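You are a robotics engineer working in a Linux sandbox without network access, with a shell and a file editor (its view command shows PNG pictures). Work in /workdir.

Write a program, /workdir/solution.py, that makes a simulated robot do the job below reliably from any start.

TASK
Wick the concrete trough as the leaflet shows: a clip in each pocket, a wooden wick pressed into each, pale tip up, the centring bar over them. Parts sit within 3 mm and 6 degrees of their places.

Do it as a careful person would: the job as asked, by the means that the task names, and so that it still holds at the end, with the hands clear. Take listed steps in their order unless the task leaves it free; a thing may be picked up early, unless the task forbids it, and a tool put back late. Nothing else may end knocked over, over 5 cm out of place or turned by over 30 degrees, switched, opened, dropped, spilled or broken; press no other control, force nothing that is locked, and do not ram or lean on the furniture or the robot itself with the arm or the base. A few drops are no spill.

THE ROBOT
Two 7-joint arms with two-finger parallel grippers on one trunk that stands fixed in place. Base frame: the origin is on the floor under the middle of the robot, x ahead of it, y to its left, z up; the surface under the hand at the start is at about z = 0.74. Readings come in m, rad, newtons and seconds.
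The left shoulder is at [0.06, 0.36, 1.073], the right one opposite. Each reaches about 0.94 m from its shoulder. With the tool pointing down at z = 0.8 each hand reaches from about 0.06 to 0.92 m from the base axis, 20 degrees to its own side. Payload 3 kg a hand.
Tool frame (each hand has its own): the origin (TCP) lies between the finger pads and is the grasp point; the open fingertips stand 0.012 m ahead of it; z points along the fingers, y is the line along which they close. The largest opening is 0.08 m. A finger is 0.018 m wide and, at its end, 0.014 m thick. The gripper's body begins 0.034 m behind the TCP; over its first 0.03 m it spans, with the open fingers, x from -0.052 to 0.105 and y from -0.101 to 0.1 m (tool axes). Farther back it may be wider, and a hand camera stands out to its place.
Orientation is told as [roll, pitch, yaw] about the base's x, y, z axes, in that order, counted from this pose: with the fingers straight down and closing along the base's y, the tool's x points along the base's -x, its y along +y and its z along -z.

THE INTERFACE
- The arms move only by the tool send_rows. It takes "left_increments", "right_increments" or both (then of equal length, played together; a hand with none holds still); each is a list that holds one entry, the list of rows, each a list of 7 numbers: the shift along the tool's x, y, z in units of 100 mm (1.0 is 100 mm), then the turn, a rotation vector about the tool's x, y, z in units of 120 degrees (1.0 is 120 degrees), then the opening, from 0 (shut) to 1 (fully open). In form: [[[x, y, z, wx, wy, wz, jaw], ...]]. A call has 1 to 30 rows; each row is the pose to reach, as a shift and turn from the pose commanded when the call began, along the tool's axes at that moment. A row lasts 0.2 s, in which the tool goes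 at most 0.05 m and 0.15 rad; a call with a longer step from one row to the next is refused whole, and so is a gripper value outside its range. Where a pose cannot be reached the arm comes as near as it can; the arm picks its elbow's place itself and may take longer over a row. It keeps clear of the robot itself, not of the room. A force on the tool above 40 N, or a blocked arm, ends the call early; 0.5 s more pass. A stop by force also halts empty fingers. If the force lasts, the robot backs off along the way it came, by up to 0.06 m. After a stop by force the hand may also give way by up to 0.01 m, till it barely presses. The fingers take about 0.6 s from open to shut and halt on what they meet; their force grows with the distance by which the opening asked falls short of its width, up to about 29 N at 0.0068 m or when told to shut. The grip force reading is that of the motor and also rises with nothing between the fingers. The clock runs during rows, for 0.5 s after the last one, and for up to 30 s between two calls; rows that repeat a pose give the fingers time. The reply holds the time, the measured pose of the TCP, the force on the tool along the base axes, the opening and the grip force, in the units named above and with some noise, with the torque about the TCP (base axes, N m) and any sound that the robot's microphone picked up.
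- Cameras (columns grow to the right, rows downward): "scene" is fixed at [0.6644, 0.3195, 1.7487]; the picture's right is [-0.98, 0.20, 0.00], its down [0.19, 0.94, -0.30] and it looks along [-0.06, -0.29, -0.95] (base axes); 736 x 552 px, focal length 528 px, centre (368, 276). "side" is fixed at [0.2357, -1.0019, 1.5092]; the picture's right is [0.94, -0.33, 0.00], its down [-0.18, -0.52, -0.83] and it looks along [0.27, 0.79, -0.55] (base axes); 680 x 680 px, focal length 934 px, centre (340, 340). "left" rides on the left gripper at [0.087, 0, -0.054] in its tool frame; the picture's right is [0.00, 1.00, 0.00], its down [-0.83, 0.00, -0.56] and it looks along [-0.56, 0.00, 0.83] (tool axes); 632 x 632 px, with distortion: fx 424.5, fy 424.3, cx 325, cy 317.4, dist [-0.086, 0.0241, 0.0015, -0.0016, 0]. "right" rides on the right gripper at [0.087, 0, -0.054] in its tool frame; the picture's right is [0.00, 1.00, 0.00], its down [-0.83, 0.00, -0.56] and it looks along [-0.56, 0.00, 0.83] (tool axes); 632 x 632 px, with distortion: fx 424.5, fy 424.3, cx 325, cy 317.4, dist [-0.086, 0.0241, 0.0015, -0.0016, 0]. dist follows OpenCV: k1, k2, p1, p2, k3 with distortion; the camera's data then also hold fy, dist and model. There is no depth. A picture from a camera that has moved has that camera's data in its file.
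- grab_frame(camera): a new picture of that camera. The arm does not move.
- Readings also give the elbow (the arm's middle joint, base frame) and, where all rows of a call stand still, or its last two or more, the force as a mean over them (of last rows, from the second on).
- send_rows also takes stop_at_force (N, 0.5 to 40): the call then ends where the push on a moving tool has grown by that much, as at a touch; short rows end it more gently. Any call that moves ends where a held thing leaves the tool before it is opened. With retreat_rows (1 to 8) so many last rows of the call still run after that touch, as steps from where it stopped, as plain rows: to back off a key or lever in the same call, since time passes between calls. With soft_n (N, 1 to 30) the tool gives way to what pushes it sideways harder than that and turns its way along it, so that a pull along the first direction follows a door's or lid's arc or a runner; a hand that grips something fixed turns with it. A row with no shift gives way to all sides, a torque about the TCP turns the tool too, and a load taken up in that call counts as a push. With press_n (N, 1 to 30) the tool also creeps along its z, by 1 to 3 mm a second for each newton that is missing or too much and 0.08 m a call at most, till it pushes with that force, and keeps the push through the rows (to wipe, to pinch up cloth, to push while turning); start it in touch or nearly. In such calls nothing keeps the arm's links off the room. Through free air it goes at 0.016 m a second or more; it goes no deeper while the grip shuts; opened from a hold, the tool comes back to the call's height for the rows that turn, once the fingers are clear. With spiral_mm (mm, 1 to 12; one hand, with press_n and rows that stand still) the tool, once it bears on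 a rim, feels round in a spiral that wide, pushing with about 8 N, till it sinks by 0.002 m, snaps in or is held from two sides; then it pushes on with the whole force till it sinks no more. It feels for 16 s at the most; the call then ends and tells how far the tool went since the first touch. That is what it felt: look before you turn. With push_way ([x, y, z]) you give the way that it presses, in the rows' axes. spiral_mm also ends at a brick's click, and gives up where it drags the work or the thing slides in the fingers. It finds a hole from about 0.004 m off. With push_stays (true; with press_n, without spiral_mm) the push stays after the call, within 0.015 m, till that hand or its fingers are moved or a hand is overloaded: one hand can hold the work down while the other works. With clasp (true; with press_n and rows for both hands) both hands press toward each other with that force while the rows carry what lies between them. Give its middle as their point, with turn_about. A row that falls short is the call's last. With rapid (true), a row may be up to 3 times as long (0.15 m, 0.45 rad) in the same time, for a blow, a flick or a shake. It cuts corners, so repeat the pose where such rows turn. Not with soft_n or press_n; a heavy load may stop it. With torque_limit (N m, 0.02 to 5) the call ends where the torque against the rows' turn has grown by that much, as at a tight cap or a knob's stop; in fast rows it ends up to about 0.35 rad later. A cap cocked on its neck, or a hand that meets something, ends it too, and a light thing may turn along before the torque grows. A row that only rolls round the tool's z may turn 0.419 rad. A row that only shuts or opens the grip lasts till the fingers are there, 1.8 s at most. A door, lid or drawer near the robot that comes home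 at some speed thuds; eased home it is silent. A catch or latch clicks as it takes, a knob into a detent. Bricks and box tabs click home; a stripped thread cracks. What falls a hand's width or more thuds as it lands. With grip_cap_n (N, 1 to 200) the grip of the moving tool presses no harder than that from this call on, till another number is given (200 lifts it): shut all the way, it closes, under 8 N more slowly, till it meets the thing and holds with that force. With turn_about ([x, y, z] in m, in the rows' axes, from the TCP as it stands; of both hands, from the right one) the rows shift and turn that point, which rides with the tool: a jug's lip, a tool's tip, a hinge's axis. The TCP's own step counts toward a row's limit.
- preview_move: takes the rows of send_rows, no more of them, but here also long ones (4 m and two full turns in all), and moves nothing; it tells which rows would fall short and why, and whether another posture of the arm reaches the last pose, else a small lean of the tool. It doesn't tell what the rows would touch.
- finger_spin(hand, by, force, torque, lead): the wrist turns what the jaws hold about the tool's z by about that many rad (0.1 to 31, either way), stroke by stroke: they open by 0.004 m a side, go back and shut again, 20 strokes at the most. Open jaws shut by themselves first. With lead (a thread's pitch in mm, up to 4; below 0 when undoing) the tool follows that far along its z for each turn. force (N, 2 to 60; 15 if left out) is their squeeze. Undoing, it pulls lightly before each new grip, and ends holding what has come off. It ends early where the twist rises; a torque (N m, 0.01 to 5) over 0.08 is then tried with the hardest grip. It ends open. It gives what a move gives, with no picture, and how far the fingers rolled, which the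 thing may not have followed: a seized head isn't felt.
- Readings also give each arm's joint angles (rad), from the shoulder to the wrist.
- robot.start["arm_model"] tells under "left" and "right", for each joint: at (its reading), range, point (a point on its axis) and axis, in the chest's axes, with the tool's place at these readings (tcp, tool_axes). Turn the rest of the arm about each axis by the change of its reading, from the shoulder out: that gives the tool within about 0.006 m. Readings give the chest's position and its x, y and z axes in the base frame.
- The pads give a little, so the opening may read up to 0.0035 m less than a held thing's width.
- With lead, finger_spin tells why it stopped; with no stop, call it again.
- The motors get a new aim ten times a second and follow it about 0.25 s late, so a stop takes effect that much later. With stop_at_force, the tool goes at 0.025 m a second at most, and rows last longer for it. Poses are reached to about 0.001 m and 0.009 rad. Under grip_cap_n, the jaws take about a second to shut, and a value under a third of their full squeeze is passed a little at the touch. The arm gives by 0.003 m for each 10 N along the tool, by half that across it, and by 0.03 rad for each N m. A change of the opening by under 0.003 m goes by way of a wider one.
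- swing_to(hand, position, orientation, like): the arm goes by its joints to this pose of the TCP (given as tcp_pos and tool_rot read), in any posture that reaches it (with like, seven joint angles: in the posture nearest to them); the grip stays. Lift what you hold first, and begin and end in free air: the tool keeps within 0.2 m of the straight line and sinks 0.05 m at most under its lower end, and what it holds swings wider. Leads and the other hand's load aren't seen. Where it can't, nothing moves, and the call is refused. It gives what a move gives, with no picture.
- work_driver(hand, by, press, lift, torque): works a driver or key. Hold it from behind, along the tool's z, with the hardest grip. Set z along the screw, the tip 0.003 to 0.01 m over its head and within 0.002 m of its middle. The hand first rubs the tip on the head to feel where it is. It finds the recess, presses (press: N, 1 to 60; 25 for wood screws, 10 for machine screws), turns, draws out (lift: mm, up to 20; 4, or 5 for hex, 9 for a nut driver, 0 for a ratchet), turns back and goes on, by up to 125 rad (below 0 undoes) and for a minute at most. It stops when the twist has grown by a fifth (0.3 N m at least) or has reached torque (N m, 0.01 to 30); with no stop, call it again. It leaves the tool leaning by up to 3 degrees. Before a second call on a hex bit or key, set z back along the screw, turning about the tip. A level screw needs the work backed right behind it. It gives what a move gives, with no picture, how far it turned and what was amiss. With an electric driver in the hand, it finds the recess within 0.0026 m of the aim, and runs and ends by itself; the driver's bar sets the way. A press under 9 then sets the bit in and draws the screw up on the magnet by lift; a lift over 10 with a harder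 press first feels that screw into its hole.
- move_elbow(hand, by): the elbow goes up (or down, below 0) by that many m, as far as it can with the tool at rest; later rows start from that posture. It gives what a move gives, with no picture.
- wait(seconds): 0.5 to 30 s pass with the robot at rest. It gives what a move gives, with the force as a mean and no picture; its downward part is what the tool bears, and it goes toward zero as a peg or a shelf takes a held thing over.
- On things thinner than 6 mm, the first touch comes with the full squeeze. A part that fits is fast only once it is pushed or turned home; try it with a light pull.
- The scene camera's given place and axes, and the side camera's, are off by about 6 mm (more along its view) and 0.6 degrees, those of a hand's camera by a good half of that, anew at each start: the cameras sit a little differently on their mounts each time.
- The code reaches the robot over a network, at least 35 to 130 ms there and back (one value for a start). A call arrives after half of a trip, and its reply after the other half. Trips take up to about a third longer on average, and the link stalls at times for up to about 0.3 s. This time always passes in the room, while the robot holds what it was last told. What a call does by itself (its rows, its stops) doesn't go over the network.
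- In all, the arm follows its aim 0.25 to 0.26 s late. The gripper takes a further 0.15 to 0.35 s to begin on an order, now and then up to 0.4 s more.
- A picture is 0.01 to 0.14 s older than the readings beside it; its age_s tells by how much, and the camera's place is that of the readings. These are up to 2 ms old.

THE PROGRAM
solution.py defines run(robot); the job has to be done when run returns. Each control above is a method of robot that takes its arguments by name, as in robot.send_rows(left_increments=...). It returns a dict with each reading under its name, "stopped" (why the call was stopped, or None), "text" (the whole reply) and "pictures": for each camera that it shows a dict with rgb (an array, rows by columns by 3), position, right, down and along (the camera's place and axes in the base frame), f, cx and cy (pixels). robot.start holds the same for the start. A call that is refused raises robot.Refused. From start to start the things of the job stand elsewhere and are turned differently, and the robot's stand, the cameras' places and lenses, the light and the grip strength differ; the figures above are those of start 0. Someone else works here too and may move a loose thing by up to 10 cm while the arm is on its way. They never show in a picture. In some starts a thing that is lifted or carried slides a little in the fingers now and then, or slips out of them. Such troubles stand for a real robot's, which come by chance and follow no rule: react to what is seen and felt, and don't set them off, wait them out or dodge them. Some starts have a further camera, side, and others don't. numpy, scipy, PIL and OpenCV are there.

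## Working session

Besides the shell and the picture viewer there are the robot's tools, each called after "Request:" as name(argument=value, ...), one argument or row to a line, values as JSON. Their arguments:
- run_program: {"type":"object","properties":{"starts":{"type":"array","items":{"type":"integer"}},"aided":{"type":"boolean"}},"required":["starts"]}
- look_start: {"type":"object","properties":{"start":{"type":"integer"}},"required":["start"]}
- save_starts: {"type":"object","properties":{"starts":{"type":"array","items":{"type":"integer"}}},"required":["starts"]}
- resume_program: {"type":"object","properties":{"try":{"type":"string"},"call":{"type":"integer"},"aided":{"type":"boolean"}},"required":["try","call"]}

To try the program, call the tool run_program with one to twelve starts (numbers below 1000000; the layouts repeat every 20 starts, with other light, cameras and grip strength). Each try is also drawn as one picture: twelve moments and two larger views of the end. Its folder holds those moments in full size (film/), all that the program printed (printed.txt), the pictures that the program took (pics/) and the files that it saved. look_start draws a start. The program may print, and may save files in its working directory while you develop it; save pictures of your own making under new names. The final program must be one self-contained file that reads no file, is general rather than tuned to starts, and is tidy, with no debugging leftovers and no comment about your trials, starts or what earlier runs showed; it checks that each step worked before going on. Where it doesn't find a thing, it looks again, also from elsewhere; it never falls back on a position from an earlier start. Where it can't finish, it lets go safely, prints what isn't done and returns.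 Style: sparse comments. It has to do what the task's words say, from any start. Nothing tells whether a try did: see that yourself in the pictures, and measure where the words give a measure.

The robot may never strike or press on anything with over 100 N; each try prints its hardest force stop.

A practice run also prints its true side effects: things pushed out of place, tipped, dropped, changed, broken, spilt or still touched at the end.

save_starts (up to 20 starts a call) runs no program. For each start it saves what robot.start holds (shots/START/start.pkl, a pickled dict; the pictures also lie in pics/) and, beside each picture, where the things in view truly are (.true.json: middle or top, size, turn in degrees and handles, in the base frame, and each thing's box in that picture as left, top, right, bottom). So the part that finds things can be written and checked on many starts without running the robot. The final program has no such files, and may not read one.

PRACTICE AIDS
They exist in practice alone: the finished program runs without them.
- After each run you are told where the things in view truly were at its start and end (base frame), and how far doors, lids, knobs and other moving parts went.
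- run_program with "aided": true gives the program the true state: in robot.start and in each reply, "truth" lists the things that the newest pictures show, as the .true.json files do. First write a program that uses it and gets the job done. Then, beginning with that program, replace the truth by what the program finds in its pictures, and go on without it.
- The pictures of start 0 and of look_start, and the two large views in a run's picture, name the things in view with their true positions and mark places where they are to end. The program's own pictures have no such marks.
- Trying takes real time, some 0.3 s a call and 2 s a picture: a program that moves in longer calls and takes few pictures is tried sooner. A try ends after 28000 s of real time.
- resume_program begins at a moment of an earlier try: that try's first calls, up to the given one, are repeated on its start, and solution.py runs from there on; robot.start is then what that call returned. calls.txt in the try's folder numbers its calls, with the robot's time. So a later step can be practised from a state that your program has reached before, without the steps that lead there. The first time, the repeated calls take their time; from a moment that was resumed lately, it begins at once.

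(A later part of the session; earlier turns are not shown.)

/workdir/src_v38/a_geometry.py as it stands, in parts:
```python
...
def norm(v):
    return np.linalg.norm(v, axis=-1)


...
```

```bash
cd /workdir && cat > ends.py <<'E'
import glob,cv2,numpy as np,sys
ims=[]
for r in sys.argv[1:]:
    for d in sorted(glob.glob(f'runs/{r}_start*')):
        f=sorted(glob.glob(d+'/pics/*.png'),key=lambda p:int(p.split('/')[-1].split('_')[0]))[-2]
        im=cv2.resize(cv2.convertScaleAbs(cv2.imread(f),alpha=1.2)[60:400],(380,204),interpolation=cv2.INTER_AREA)
        cv2.putText(im,d[-3:],(3,198),0,.6,(0,255,255),2); ims.append(im)
while len(ims)%4: ims.append(ims[0]*0)
cv2.imwrite('pics/ends.png',np.vstack([np.hstack(ims[i:i+4]) for i in range(0,len(ims),4)]))
E
python ends.py 038 041
cat > offs.py <<'E'
import numpy as np,sys
for l in sys.stdin:
    n,*v=l.split(); v=np.array(v,float).reshape(-1,3); t=v[0]; a=np.radians(t[2]); u=np.array([np.cos(a),np.sin(a)])
    d=[min(np.linalg.norm(p[:2]-t[:2]-k*62*u) for k in (-1,0,1)) for p in v[1:]]
    print(n,'worst %.1f mm, %.0f deg'%(max(d),max(abs((p[2]-t[2]+90)%180-90) for p in v[1:])))
E
python offs.py <<'E'
210 517 285 -94 517 286 86 521 347 -94 512 223 -94 517 286 86 521 347 -94 517 286 -94 512 223 -94
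211 485 211 10 423 200 -170 485 211 10 546 222 10 484 210 10 423 200 10 485 211 10 546 222 -170
212 450 40 -104 465 100 -104 434 -20 76 450 40 -104 450 41 75 434 -20 -104 450 40 -104 465 100 -104
213 638 63 158 580 86 158 696 40 158 638 63 157 637 64 158 580 86 -22 638 63 -22 696 40 -22
214 526 124 8 588 133 7 527 124 8 465 117 8 526 124 8 588 133 -173 527 124 -172 465 117 -172
215 491 159 -158 548 182 -158 491 159 -158 433 135 -158 491 159 -158 548 182 -158 491 159 -158 433 135 -158
216 494 131 -11 493 131 169 555 120 169 433 143 -10 494 130 170 433 142 -10 493 131 -11 555 120 -11
217 567 184 69 567 184 69 545 126 69 589 243 -111 566 184 -111 567 184 -111 545 126 -111 589 243 -111
218 725 80 71 704 21 -108 745 139 71 724 79 71 724 80 71 745 139 -109 724 79 -108 704 21 -109
219 604 71 152 549 101 -28 659 42 151 604 72 152 604 71 -28 549 101 -28 604 72 -28 659 42 -29
220 649 45 84 648 44 -96 655 107 84 642 -17 84 648 44 -96 648 44 -96 642 -17 -96 655 107 -96
221 628 144 -96 621 82 -96 627 143 84 635 205 84 628 145 83 621 82 -96 627 143 -96 635 205 -96
222 590 -1 -3 652 -5 177 528 3 177 590 -1 -3 590 -1 -4 528 3 177 652 -5 177 590 -1 177
223 522 25 -173 583 33 7 460 17 -173 522 25 7 522 25 7 583 33 -173 522 25 -173 460 17 -173
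224 516 78 172 578 70 172 454 86 -8 516 78 172 515 78 -7 578 70 -8 454 86 -8 516 78 -7
225 658 181 -108 677 240 72 659 181 -108 639 123 -108 659 181 72 677 240 -108 659 181 -107 639 123 -108
226 602 19 -47 560 64 -47 602 19 133 644 -26 133 603 19 133 560 64 -46 602 19 -47 644 -26 -46
227 424 20 -99 414 -41 81 435 81 81 425 20 -99 425 21 -100 414 -41 -100 425 20 -100 435 81 -99
228 642 90 84 635 28 84 642 90 -96 649 151 -96 642 89 84 649 151 -96 642 90 -96 635 28 -97
229 572 112 -140 572 113 40 620 152 39 524 73 40 572 113 -141 620 152 -140 524 73 -140 572 113 -140
E
```

```text
210 worst 1.0 mm, 0 deg
211 worst 1.4 mm, 0 deg
212 worst 1.0 mm, 1 deg
213 worst 1.4 mm, 1 deg
214 worst 1.7 mm, 1 deg
215 worst 0.9 mm, 0 deg
216 worst 1.0 mm, 1 deg
217 worst 1.1 mm, 0 deg
218 worst 1.4 mm, 1 deg
219 worst 1.0 mm, 1 deg
220 worst 1.4 mm, 0 deg
221 worst 1.4 mm, 1 deg
222 worst 0.8 mm, 1 deg
223 worst 0.7 mm, 0 deg
224 worst 1.0 mm, 1 deg
225 worst 1.0 mm, 1 deg
226 worst 1.0 mm, 1 deg
227 worst 1.4 mm, 1 deg
228 worst 1.0 mm, 1 deg
229 worst 1.0 mm, 1 deg
```

View /workdir/pics/ends.png

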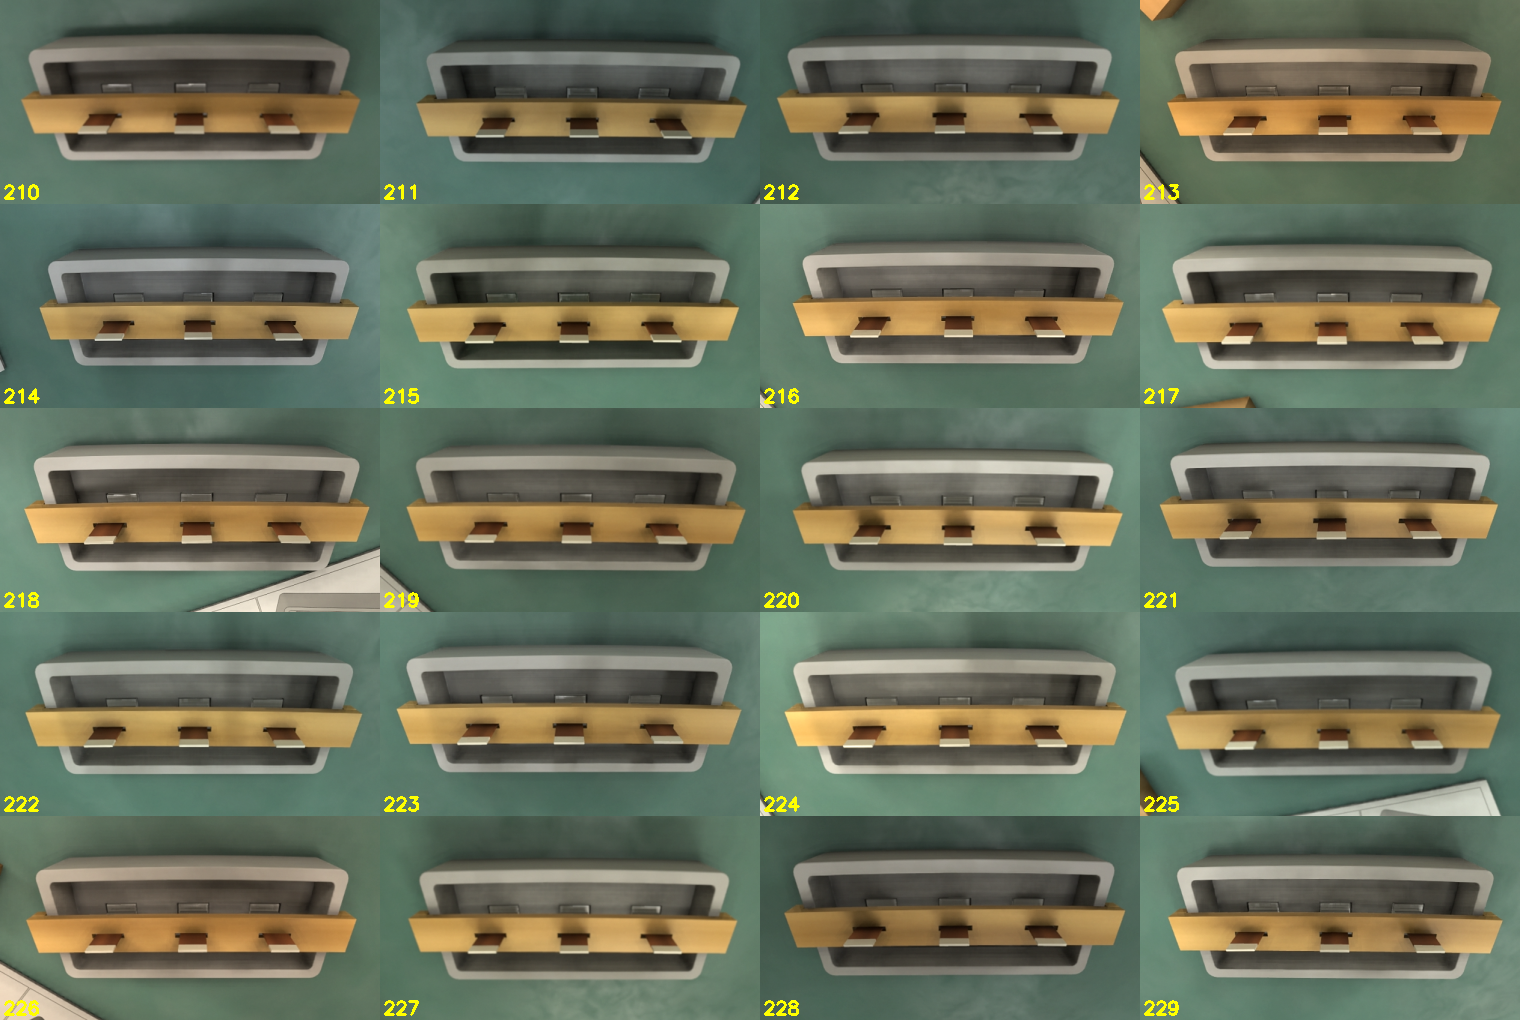

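Request:
run_program(
  starts=[5230,5231,5232,5233,5234,5235,5236,5237,5238,5239],
)

```text
start 5230: the program ran to its end; ended at 532 s after 376 calls; force stops 0; side effects: none; picture: runs/042_start5230/film.png
truly, at the start (base frame, m): concrete trough middle [0.518, 0.286, 0.763], turned -94.0 degrees; wick clip middle [0.676, 0.107, 0.751], turned 37.0 degrees; wick clip middle [0.621, 0.195, 0.751], turned -89.0 degrees; wick clip middle [0.682, 0.236, 0.751], turned -128.0 degrees; centring bar middle [0.506, 0.024, 0.748], turned 177.0 degrees; wooden wick middle [0.617, -0.201, 0.781], turned -87.0 degrees; wooden wick middle [0.619, -0.251, 0.781], turned -87.0 degrees; wooden wick middle [0.622, -0.301, 0.781], turned -87.0 degrees; wick block middle [0.621, -0.251, 0.753], turned -87.0 degrees; leaflet middle [0.929, 0.066, 0.873], turned -88.0 degrees
truly, at the end (base frame, m): concrete trough middle [0.518, 0.286, 0.763], turned -94.0 degrees; wick clip middle [0.518, 0.287, 0.758], turned 86.0 degrees; wick clip middle [0.522, 0.349, 0.758], turned -94.0 degrees; wick clip middle [0.514, 0.224, 0.758], turned -94.0 degrees; centring bar middle [0.518, 0.286, 0.785], turned 86.0 degrees; wooden wick middle [0.522, 0.349, 0.786], turned -94.0 degrees; wooden wick middle [0.518, 0.287, 0.786], turned -94.0 degrees; wooden wick middle [0.514, 0.224, 0.786], turned -94.0 degrees
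The trough is wicked.

start 5231: the program ran to its end; ended at 898 s after 580 calls; force stops 0; side effects: none; picture: runs/042_start5231/film.png
truly, at the start (base frame, m): concrete trough middle [0.487, 0.211, 0.763], turned 10.0 degrees; wick clip middle [0.772, 0.185, 0.751], turned -86.0 degrees; wick clip middle [0.653, 0.074, 0.751], turned 10.0 degrees; wick clip middle [0.684, 0.39, 0.751], turned 49.0 degrees; centring bar middle [0.404, -0.139, 0.748], turned -40.0 degrees; wooden wick middle [0.671, -0.096, 0.781], turned -89.0 degrees; wooden wick middle [0.672, -0.146, 0.781], turned -89.0 degrees; wooden wick middle [0.674, -0.196, 0.781], turned -89.0 degrees; wick block middle [0.673, -0.146, 0.753], turned -89.0 degrees; wooden lid middle [0.888, 0.47, 0.819], turned -96.0 degrees; leaflet middle [0.822, -0.064, 0.873], turned -90.0 degrees; candle middle [0.888, 0.47, 0.78], turned -96.0 degrees
truly, at the end (base frame, m): concrete trough middle [0.486, 0.211, 0.763], turned 9.0 degrees; wick clip middle [0.426, 0.201, 0.758], turned -170.0 degrees; wick clip middle [0.487, 0.211, 0.758], turned 9.0 degrees; wick clip middle [0.547, 0.222, 0.758], turned 10.0 degrees; centring bar middle [0.487, 0.211, 0.785], turned 10.0 degrees; wooden wick middle [0.426, 0.201, 0.786], turned 9.0 degrees; wooden wick middle [0.487, 0.211, 0.786], turned -170.0 degrees; wooden wick middle [0.547, 0.222, 0.786], turned -170.0 degrees
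Setback: the clip slipped out of the fingers.
The trough is wicked.

start 5232: the program ran to its end; ended at 534 s after 354 calls; force stops 0; side effects: none; picture: runs/042_start5232/film.png
truly, at the start (base frame, m): concrete trough middle [0.45, 0.04, 0.763], turned -104.0 degrees; wick clip middle [0.423, 0.243, 0.751], turned -60.0 degrees; wick clip middle [0.665, 0.2, 0.751], turned 34.0 degrees; wick clip middle [0.577, 0.102, 0.751], turned -17.0 degrees; centring bar middle [0.467, -0.236, 0.748], turned 82.0 degrees; wooden wick middle [0.606, -0.175, 0.781], turned -93.0 degrees; wooden wick middle [0.603, -0.225, 0.781], turned -93.0 degrees; wooden wick middle [0.601, -0.275, 0.781], turned -93.0 degrees; wick block middle [0.604, -0.225, 0.753], turned -93.0 degrees; leaflet middle [0.843, 0.08, 0.873], turned -100.0 degrees; wooden lid middle [0.888, 0.47, 0.819], turned -96.0 degrees
truly, at the end (base frame, m): concrete trough middle [0.448, 0.04, 0.763], turned -104.0 degrees; wick clip middle [0.463, 0.1, 0.758], turned -104.0 degrees; wick clip middle [0.433, -0.02, 0.758], turned 76.0 degrees; wick clip middle [0.448, 0.04, 0.758], turned -104.0 degrees; centring bar middle [0.448, 0.04, 0.785], turned 76.0 degrees; wooden wick middle [0.433, -0.02, 0.786], turned -104.0 degrees; wooden wick middle [0.448, 0.04, 0.786], turned -104.0 degrees; wooden wick middle [0.463, 0.1, 0.786], turned -104.0 degrees
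The trough is wicked.

start 5233: the program ran to its end; ended at 618 s after 395 calls; force stops 0; side effects: none; picture: runs/042_start5233/film.png
truly, at the start (base frame, m): concrete trough middle [0.644, 0.063, 0.763], turned 159.0 degrees; wick clip middle [0.513, 0.324, 0.751], turned 79.0 degrees; wick clip middle [0.697, 0.273, 0.751], turned 137.0 degrees; wick clip middle [0.904, 0.215, 0.751], turned 142.0 degrees; centring bar middle [0.59, -0.235, 0.748], turned 86.0 degrees; wooden wick middle [0.71, -0.081, 0.781], turned -76.0 degrees; wooden wick middle [0.722, -0.13, 0.781], turned -76.0 degrees; wooden wick middle [0.734, -0.179, 0.781], turned -76.0 degrees; wick block middle [0.723, -0.13, 0.753], turned -76.0 degrees
truly, at the end (base frame, m): concrete trough middle [0.635, 0.067, 0.763], turned 159.0 degrees; wick clip middle [0.578, 0.09, 0.758], turned 159.0 degrees; wick clip middle [0.693, 0.045, 0.758], turned 158.0 degrees; wick clip middle [0.635, 0.068, 0.758], turned 159.0 degrees; centring bar middle [0.636, 0.068, 0.785], turned 159.0 degrees; wooden wick middle [0.578, 0.09, 0.786], turned -21.0 degrees; wooden wick middle [0.635, 0.068, 0.786], turned -21.0 degrees; wooden wick middle [0.693, 0.045, 0.786], turned -21.0 degrees
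The trough is wicked.

start 5234: the program ran to its end; ended at 602 s after 403 calls; force stops 0; side effects: none; picture: runs/042_start5234/film.png
truly, at the start (base frame, m): concrete trough middle [0.527, 0.124, 0.763], turned 8.0 degrees; wick clip middle [0.616, -0.009, 0.751], turned 17.0 degrees; wick clip middle [0.576, 0.31, 0.751], turned -53.0 degrees; wick clip middle [0.431, 0.408, 0.751], turned -94.0 degrees; centring bar middle [0.394, -0.163, 0.748], turned 95.0 degrees; wooden wick middle [0.57, -0.225, 0.781], turned -57.0 degrees; wooden wick middle [0.597, -0.267, 0.781], turned -57.0 degrees; wooden wick middle [0.624, -0.309, 0.781], turned -57.0 degrees; wick block middle [0.598, -0.267, 0.753], turned -57.0 degrees; leaflet middle [0.845, 0.03, 0.873], turned -86.0 degrees; wooden lid middle [0.888, 0.42, 0.819], turned -96.0 degrees; candle middle [0.888, 0.42, 0.78], turned -96.0 degrees; sealed wax carton middle [0.888, -0.5, 0.81], turned -96.0 degrees
truly, at the end (base frame, m): concrete trough middle [0.527, 0.124, 0.763], turned 8.0 degrees; wick clip middle [0.588, 0.133, 0.758], turned 8.0 degrees; wick clip middle [0.528, 0.124, 0.758], turned 8.0 degrees; wick clip middle [0.466, 0.117, 0.758], turned 8.0 degrees; centring bar middle [0.528, 0.125, 0.785], turned 8.0 degrees; wooden wick middle [0.588, 0.133, 0.786], turned -172.0 degrees; wooden wick middle [0.528, 0.124, 0.786], turned -172.0 degrees; wooden wick middle [0.466, 0.117, 0.786], turned -173.0 degrees
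Setback: the clip slipped out of the fingers.
The trough is wicked.

start 5235: the program ran to its end; ended at 510 s after 353 calls; force stops 0; side effects: none; picture: runs/042_start5235/film.png
truly, at the start (base frame, m): concrete trough middle [0.544, 0.079, 0.763], turned -151.0 degrees; wick clip middle [0.561, -0.111, 0.751], turned 79.0 degrees; wick clip middle [0.667, 0.221, 0.751], turned -122.0 degrees; wick clip middle [0.699, 0.159, 0.751], turned -11.0 degrees; centring bar middle [0.419, -0.187, 0.748], turned -172.0 degrees; wooden wick middle [0.683, -0.176, 0.781], turned -70.0 degrees; wooden wick middle [0.7, -0.223, 0.781], turned -70.0 degrees; wooden wick middle [0.717, -0.27, 0.781], turned -70.0 degrees; wick block middle [0.701, -0.222, 0.753], turned -70.0 degrees; leaflet middle [0.871, 0.042, 0.873], turned -90.0 degrees
truly, at the end (base frame, m): concrete trough middle [0.544, 0.079, 0.763], turned -151.0 degrees; wick clip middle [0.598, 0.109, 0.758], turned 29.0 degrees; wick clip middle [0.544, 0.079, 0.758], turned -151.0 degrees; wick clip middle [0.49, 0.049, 0.758], turned -151.0 degrees; centring bar middle [0.545, 0.08, 0.785], turned -151.0 degrees; wooden wick middle [0.598, 0.109, 0.786], turned -151.0 degrees; wooden wick middle [0.544, 0.079, 0.786], turned -151.0 degrees; wooden wick middle [0.49, 0.049, 0.786], turned -151.0 degrees
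The trough is wicked.

start 5236: the program ran to its end; ended at 507 s after 361 calls; force stops 0; side effects: none; picture: runs/042_start5236/film.png
truly, at the start (base frame, m): concrete trough middle [0.494, 0.131, 0.763], turned -11.0 degrees; wick clip middle [0.608, -0.067, 0.751], turned 112.0 degrees; wick clip middle [0.706, 0.056, 0.751], turned 150.0 degrees; wick clip middle [0.583, 0.244, 0.751], turned 6.0 degrees; centring bar middle [0.493, -0.186, 0.748], turned 116.0 degrees; wooden wick middle [0.709, -0.133, 0.781], turned -71.0 degrees; wooden wick middle [0.725, -0.18, 0.781], turned -71.0 degrees; wooden wick middle [0.741, -0.227, 0.781], turned -71.0 degrees; wick block middle [0.726, -0.18, 0.753], turned -71.0 degrees; leaflet middle [0.849, 0.208, 0.873], turned -88.0 degrees
truly, at the end (base frame, m): concrete trough middle [0.494, 0.131, 0.763], turned -11.0 degrees; wick clip middle [0.494, 0.131, 0.758], turned 170.0 degrees; wick clip middle [0.555, 0.12, 0.758], turned 170.0 degrees; wick clip middle [0.432, 0.142, 0.758], turned -11.0 degrees; centring bar middle [0.494, 0.131, 0.785], turned 170.0 degrees; wooden wick middle [0.432, 0.142, 0.786], turned -10.0 degrees; wooden wick middle [0.494, 0.131, 0.786], turned -10.0 degrees; wooden wick middle [0.555, 0.12, 0.786], turned -10.0 degrees
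The trough is wicked.

start 5237: the program ran to its end; ended at 511 s after 356 calls; force stops 0; side effects: none; picture: runs/042_start5237/film.png
truly, at the start (base frame, m): concrete trough middle [0.567, 0.185, 0.763], turned 69.0 degrees; wick clip middle [0.558, 0.034, 0.751], turned 128.0 degrees; wick clip middle [0.751, 0.294, 0.751], turned 164.0 degrees; wick clip middle [0.434, 0.395, 0.751], turned -79.0 degrees; centring bar middle [0.619, -0.315, 0.748], turned -178.0 degrees; wooden wick middle [0.667, 0.016, 0.781], turned -98.0 degrees; wooden wick middle [0.66, -0.034, 0.781], turned -98.0 degrees; wooden wick middle [0.653, -0.083, 0.781], turned -98.0 degrees; wick block middle [0.661, -0.034, 0.753], turned -98.0 degrees; leaflet middle [0.859, 0.035, 0.873], turned -87.0 degrees
truly, at the end (base frame, m): concrete trough middle [0.564, 0.185, 0.763], turned 70.0 degrees; wick clip middle [0.564, 0.184, 0.758], turned 70.0 degrees; wick clip middle [0.544, 0.127, 0.758], turned 70.0 degrees; wick clip middle [0.586, 0.243, 0.758], turned -110.0 degrees; centring bar middle [0.565, 0.185, 0.785], turned -110.0 degrees; wooden wick middle [0.564, 0.184, 0.786], turned -110.0 degrees; wooden wick middle [0.544, 0.127, 0.786], turned -110.0 degrees; wooden wick middle [0.586, 0.243, 0.786], turned -110.0 degrees
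The trough is wicked.

start 5238: the program ran to its end; ended at 557 s after 367 calls; force stops 0; side effects: none; picture: runs/042_start5238/film.png
truly, at the start (base frame, m): concrete trough middle [0.726, 0.081, 0.763], turned 71.0 degrees; wick clip middle [0.725, 0.283, 0.751], turned 3.0 degrees; wick clip middle [0.651, 0.278, 0.751], turned 161.0 degrees; wick clip middle [0.597, 0.148, 0.751], turned 178.0 degrees; centring bar middle [0.48, 0.032, 0.748], turned 90.0 degrees; wooden wick middle [0.658, -0.201, 0.781], turned -81.0 degrees; wooden wick middle [0.666, -0.251, 0.781], turned -81.0 degrees; wooden wick middle [0.674, -0.3, 0.781], turned -81.0 degrees; wick block middle [0.667, -0.251, 0.753], turned -81.0 degrees
truly, at the end (base frame, m): concrete trough middle [0.723, 0.081, 0.763], turned 71.0 degrees; wick clip middle [0.704, 0.022, 0.758], turned -109.0 degrees; wick clip middle [0.724, 0.081, 0.758], turned 71.0 degrees; wick clip middle [0.744, 0.14, 0.758], turned 71.0 degrees; centring bar middle [0.725, 0.081, 0.785], turned 71.0 degrees; wooden wick middle [0.744, 0.14, 0.786], turned -109.0 degrees; wooden wick middle [0.724, 0.081, 0.786], turned -109.0 degrees; wooden wick middle [0.704, 0.022, 0.786], turned -109.0 degrees
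The trough is wicked.

start 5239: the program ran to its end; ended at 535 s after 353 calls; force stops 0; side effects: none; picture: runs/042_start5239/film.png
truly, at the start (base frame, m): concrete trough middle [0.609, 0.072, 0.763], turned 152.0 degrees; wick clip middle [0.779, 0.061, 0.751], turned 21.0 degrees; wick clip middle [0.71, 0.261, 0.751], turned 47.0 degrees; wick clip middle [0.587, 0.272, 0.751], turned -155.0 degrees; centring bar middle [0.431, -0.22, 0.748], turned -44.0 degrees; wooden wick middle [0.665, -0.215, 0.781], turned -101.0 degrees; wooden wick middle [0.655, -0.264, 0.781], turned -101.0 degrees; wooden wick middle [0.646, -0.313, 0.781], turned -101.0 degrees; wick block middle [0.656, -0.264, 0.753], turned -101.0 degrees; wooden lid middle [0.938, 0.42, 0.819], turned -96.0 degrees; candle middle [0.938, 0.42, 0.78], turned -96.0 degrees; wooden lid middle [0.963, 0.515, 0.819], turned -82.0 degrees; leaflet middle [0.921, 0.016, 0.873], turned -90.0 degrees
truly, at the end (base frame, m): concrete trough middle [0.609, 0.072, 0.763], turned 152.0 degrees; wick clip middle [0.664, 0.044, 0.758], turned -28.0 degrees; wick clip middle [0.609, 0.072, 0.758], turned 152.0 degrees; wick clip middle [0.554, 0.101, 0.758], turned 152.0 degrees; centring bar middle [0.609, 0.072, 0.785], turned -27.0 degrees; wooden wick middle [0.554, 0.101, 0.786], turned -28.0 degrees; wooden wick middle [0.609, 0.072, 0.786], turned -28.0 degrees; wooden wick middle [0.664, 0.044, 0.786], turned -28.0 degrees
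The trough is wicked.
```

```bash
cd /workdir && python ends.py 042 && python offs.py <<'E'
5230 518 286 -94 518 287 86 522 349 -94 514 224 -94 518 286 86 522 349 -94 518 287 -94 514 224 -94
5231 486 211 9 426 201 -170 487 211 9 547 222 10 487 211 10 426 201 9 487 211 -170 547 222 -170
5232 448 40 -104 463 100 -104 433 -20 76 448 40 -104 448 40 76 433 -20 -104 448 40 -104 463 100 -104
5233 635 67 159 578 90 159 693 45 158 635 68 159 636 68 159 578 90 -21 635 68 -21 693 45 -21
5234 527 124 8 588 133 8 528 124 8 466 117 8 528 125 8 588 133 -172 528 124 -172 466 117 -173
5235 544 79 -151 598 109 29 544 79 -151 490 49 -151 545 80 -151 598 109 -151 544 79 -151 490 49 -151
5236 494 131 -11 494 131 170 555 120 170 432 142 -11 494 131 170 432 142 -10 494 131 -10 555 120 -10
5237 564 185 70 564 184 70 544 127 70 586 243 -110 565 185 -110 564 184 -110 544 127 -110 586 243 -110
5238 723 81 71 704 22 -109 724 81 71 744 140 71 725 81 71 744 140 -109 724 81 -109 704 22 -109
5239 609 72 152 664 44 -28 609 72 152 554 101 152 609 72 -27 554 101 -28 609 72 -28 664 44 -28
E
cmp solution.py runs/042_start5239/solution.py && cmp solution.py runs/038_start210/solution.py && echo same
cat runs/03[8]_start*/printed.txt runs/04[12]_start*/printed.txt | sort | uniq -c; grep -l slipped runs/038_start*/printed.txt runs/04[12]_start*/printed.txt | wc -l
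```

```text
5230 worst 1.2 mm, 0 deg
5231 worst 1.3 mm, 1 deg
5232 worst 0.2 mm, 0 deg
5233 worst 1.4 mm, 1 deg
5234 worst 1.7 mm, 1 deg
5235 worst 1.4 mm, 0 deg
5236 worst 1.4 mm, 1 deg
5237 worst 1.2 mm, 0 deg
5238 worst 2.0 mm, 0 deg
5239 worst 1.1 mm, 1 deg
same
      1 Setback: the centring bar slipped out of the fingers.
      1 Setback: the clip does not go in.
      3 Setback: the clip is not where it was.
      7 Setback: the clip slipped out of the fingers.
      1 Setback: the left arm was stopped.
      1 Setback: the trough is not where it was.
      1 Setback: the wick slipped out of the fingers.
     30 The trough is wicked.
8
```

View /workdir/pics/ends.png

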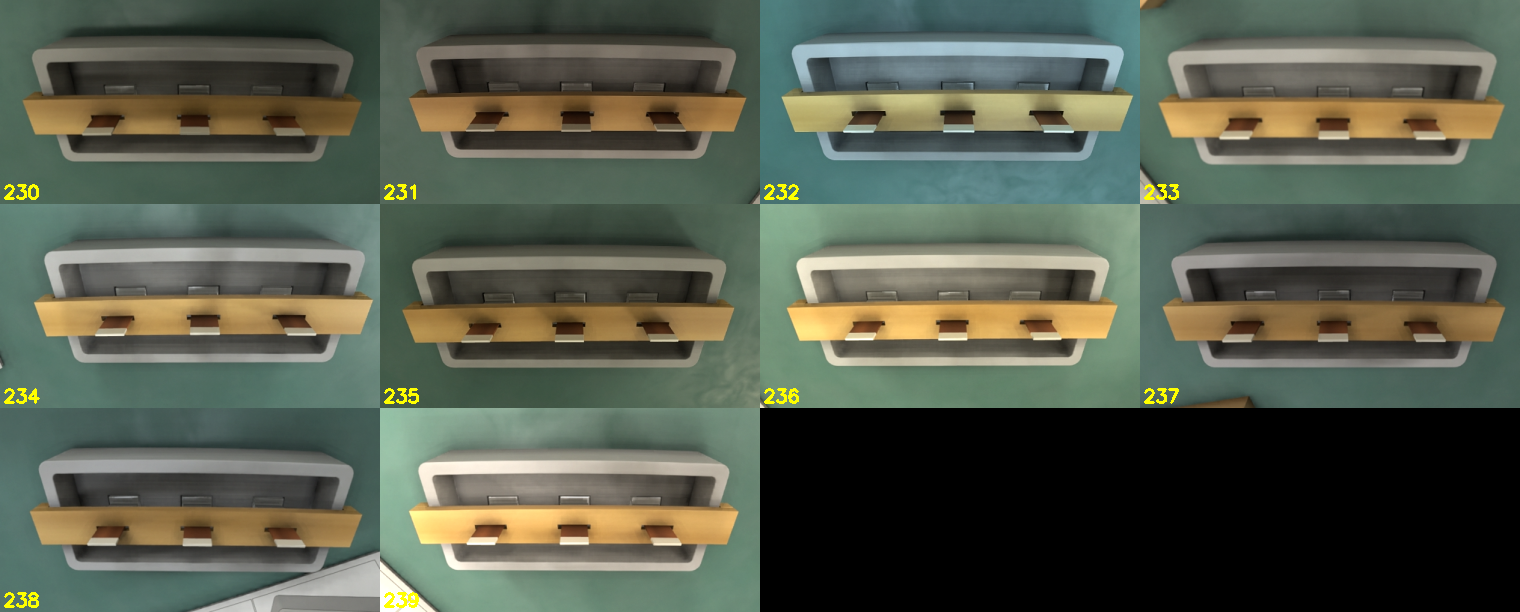

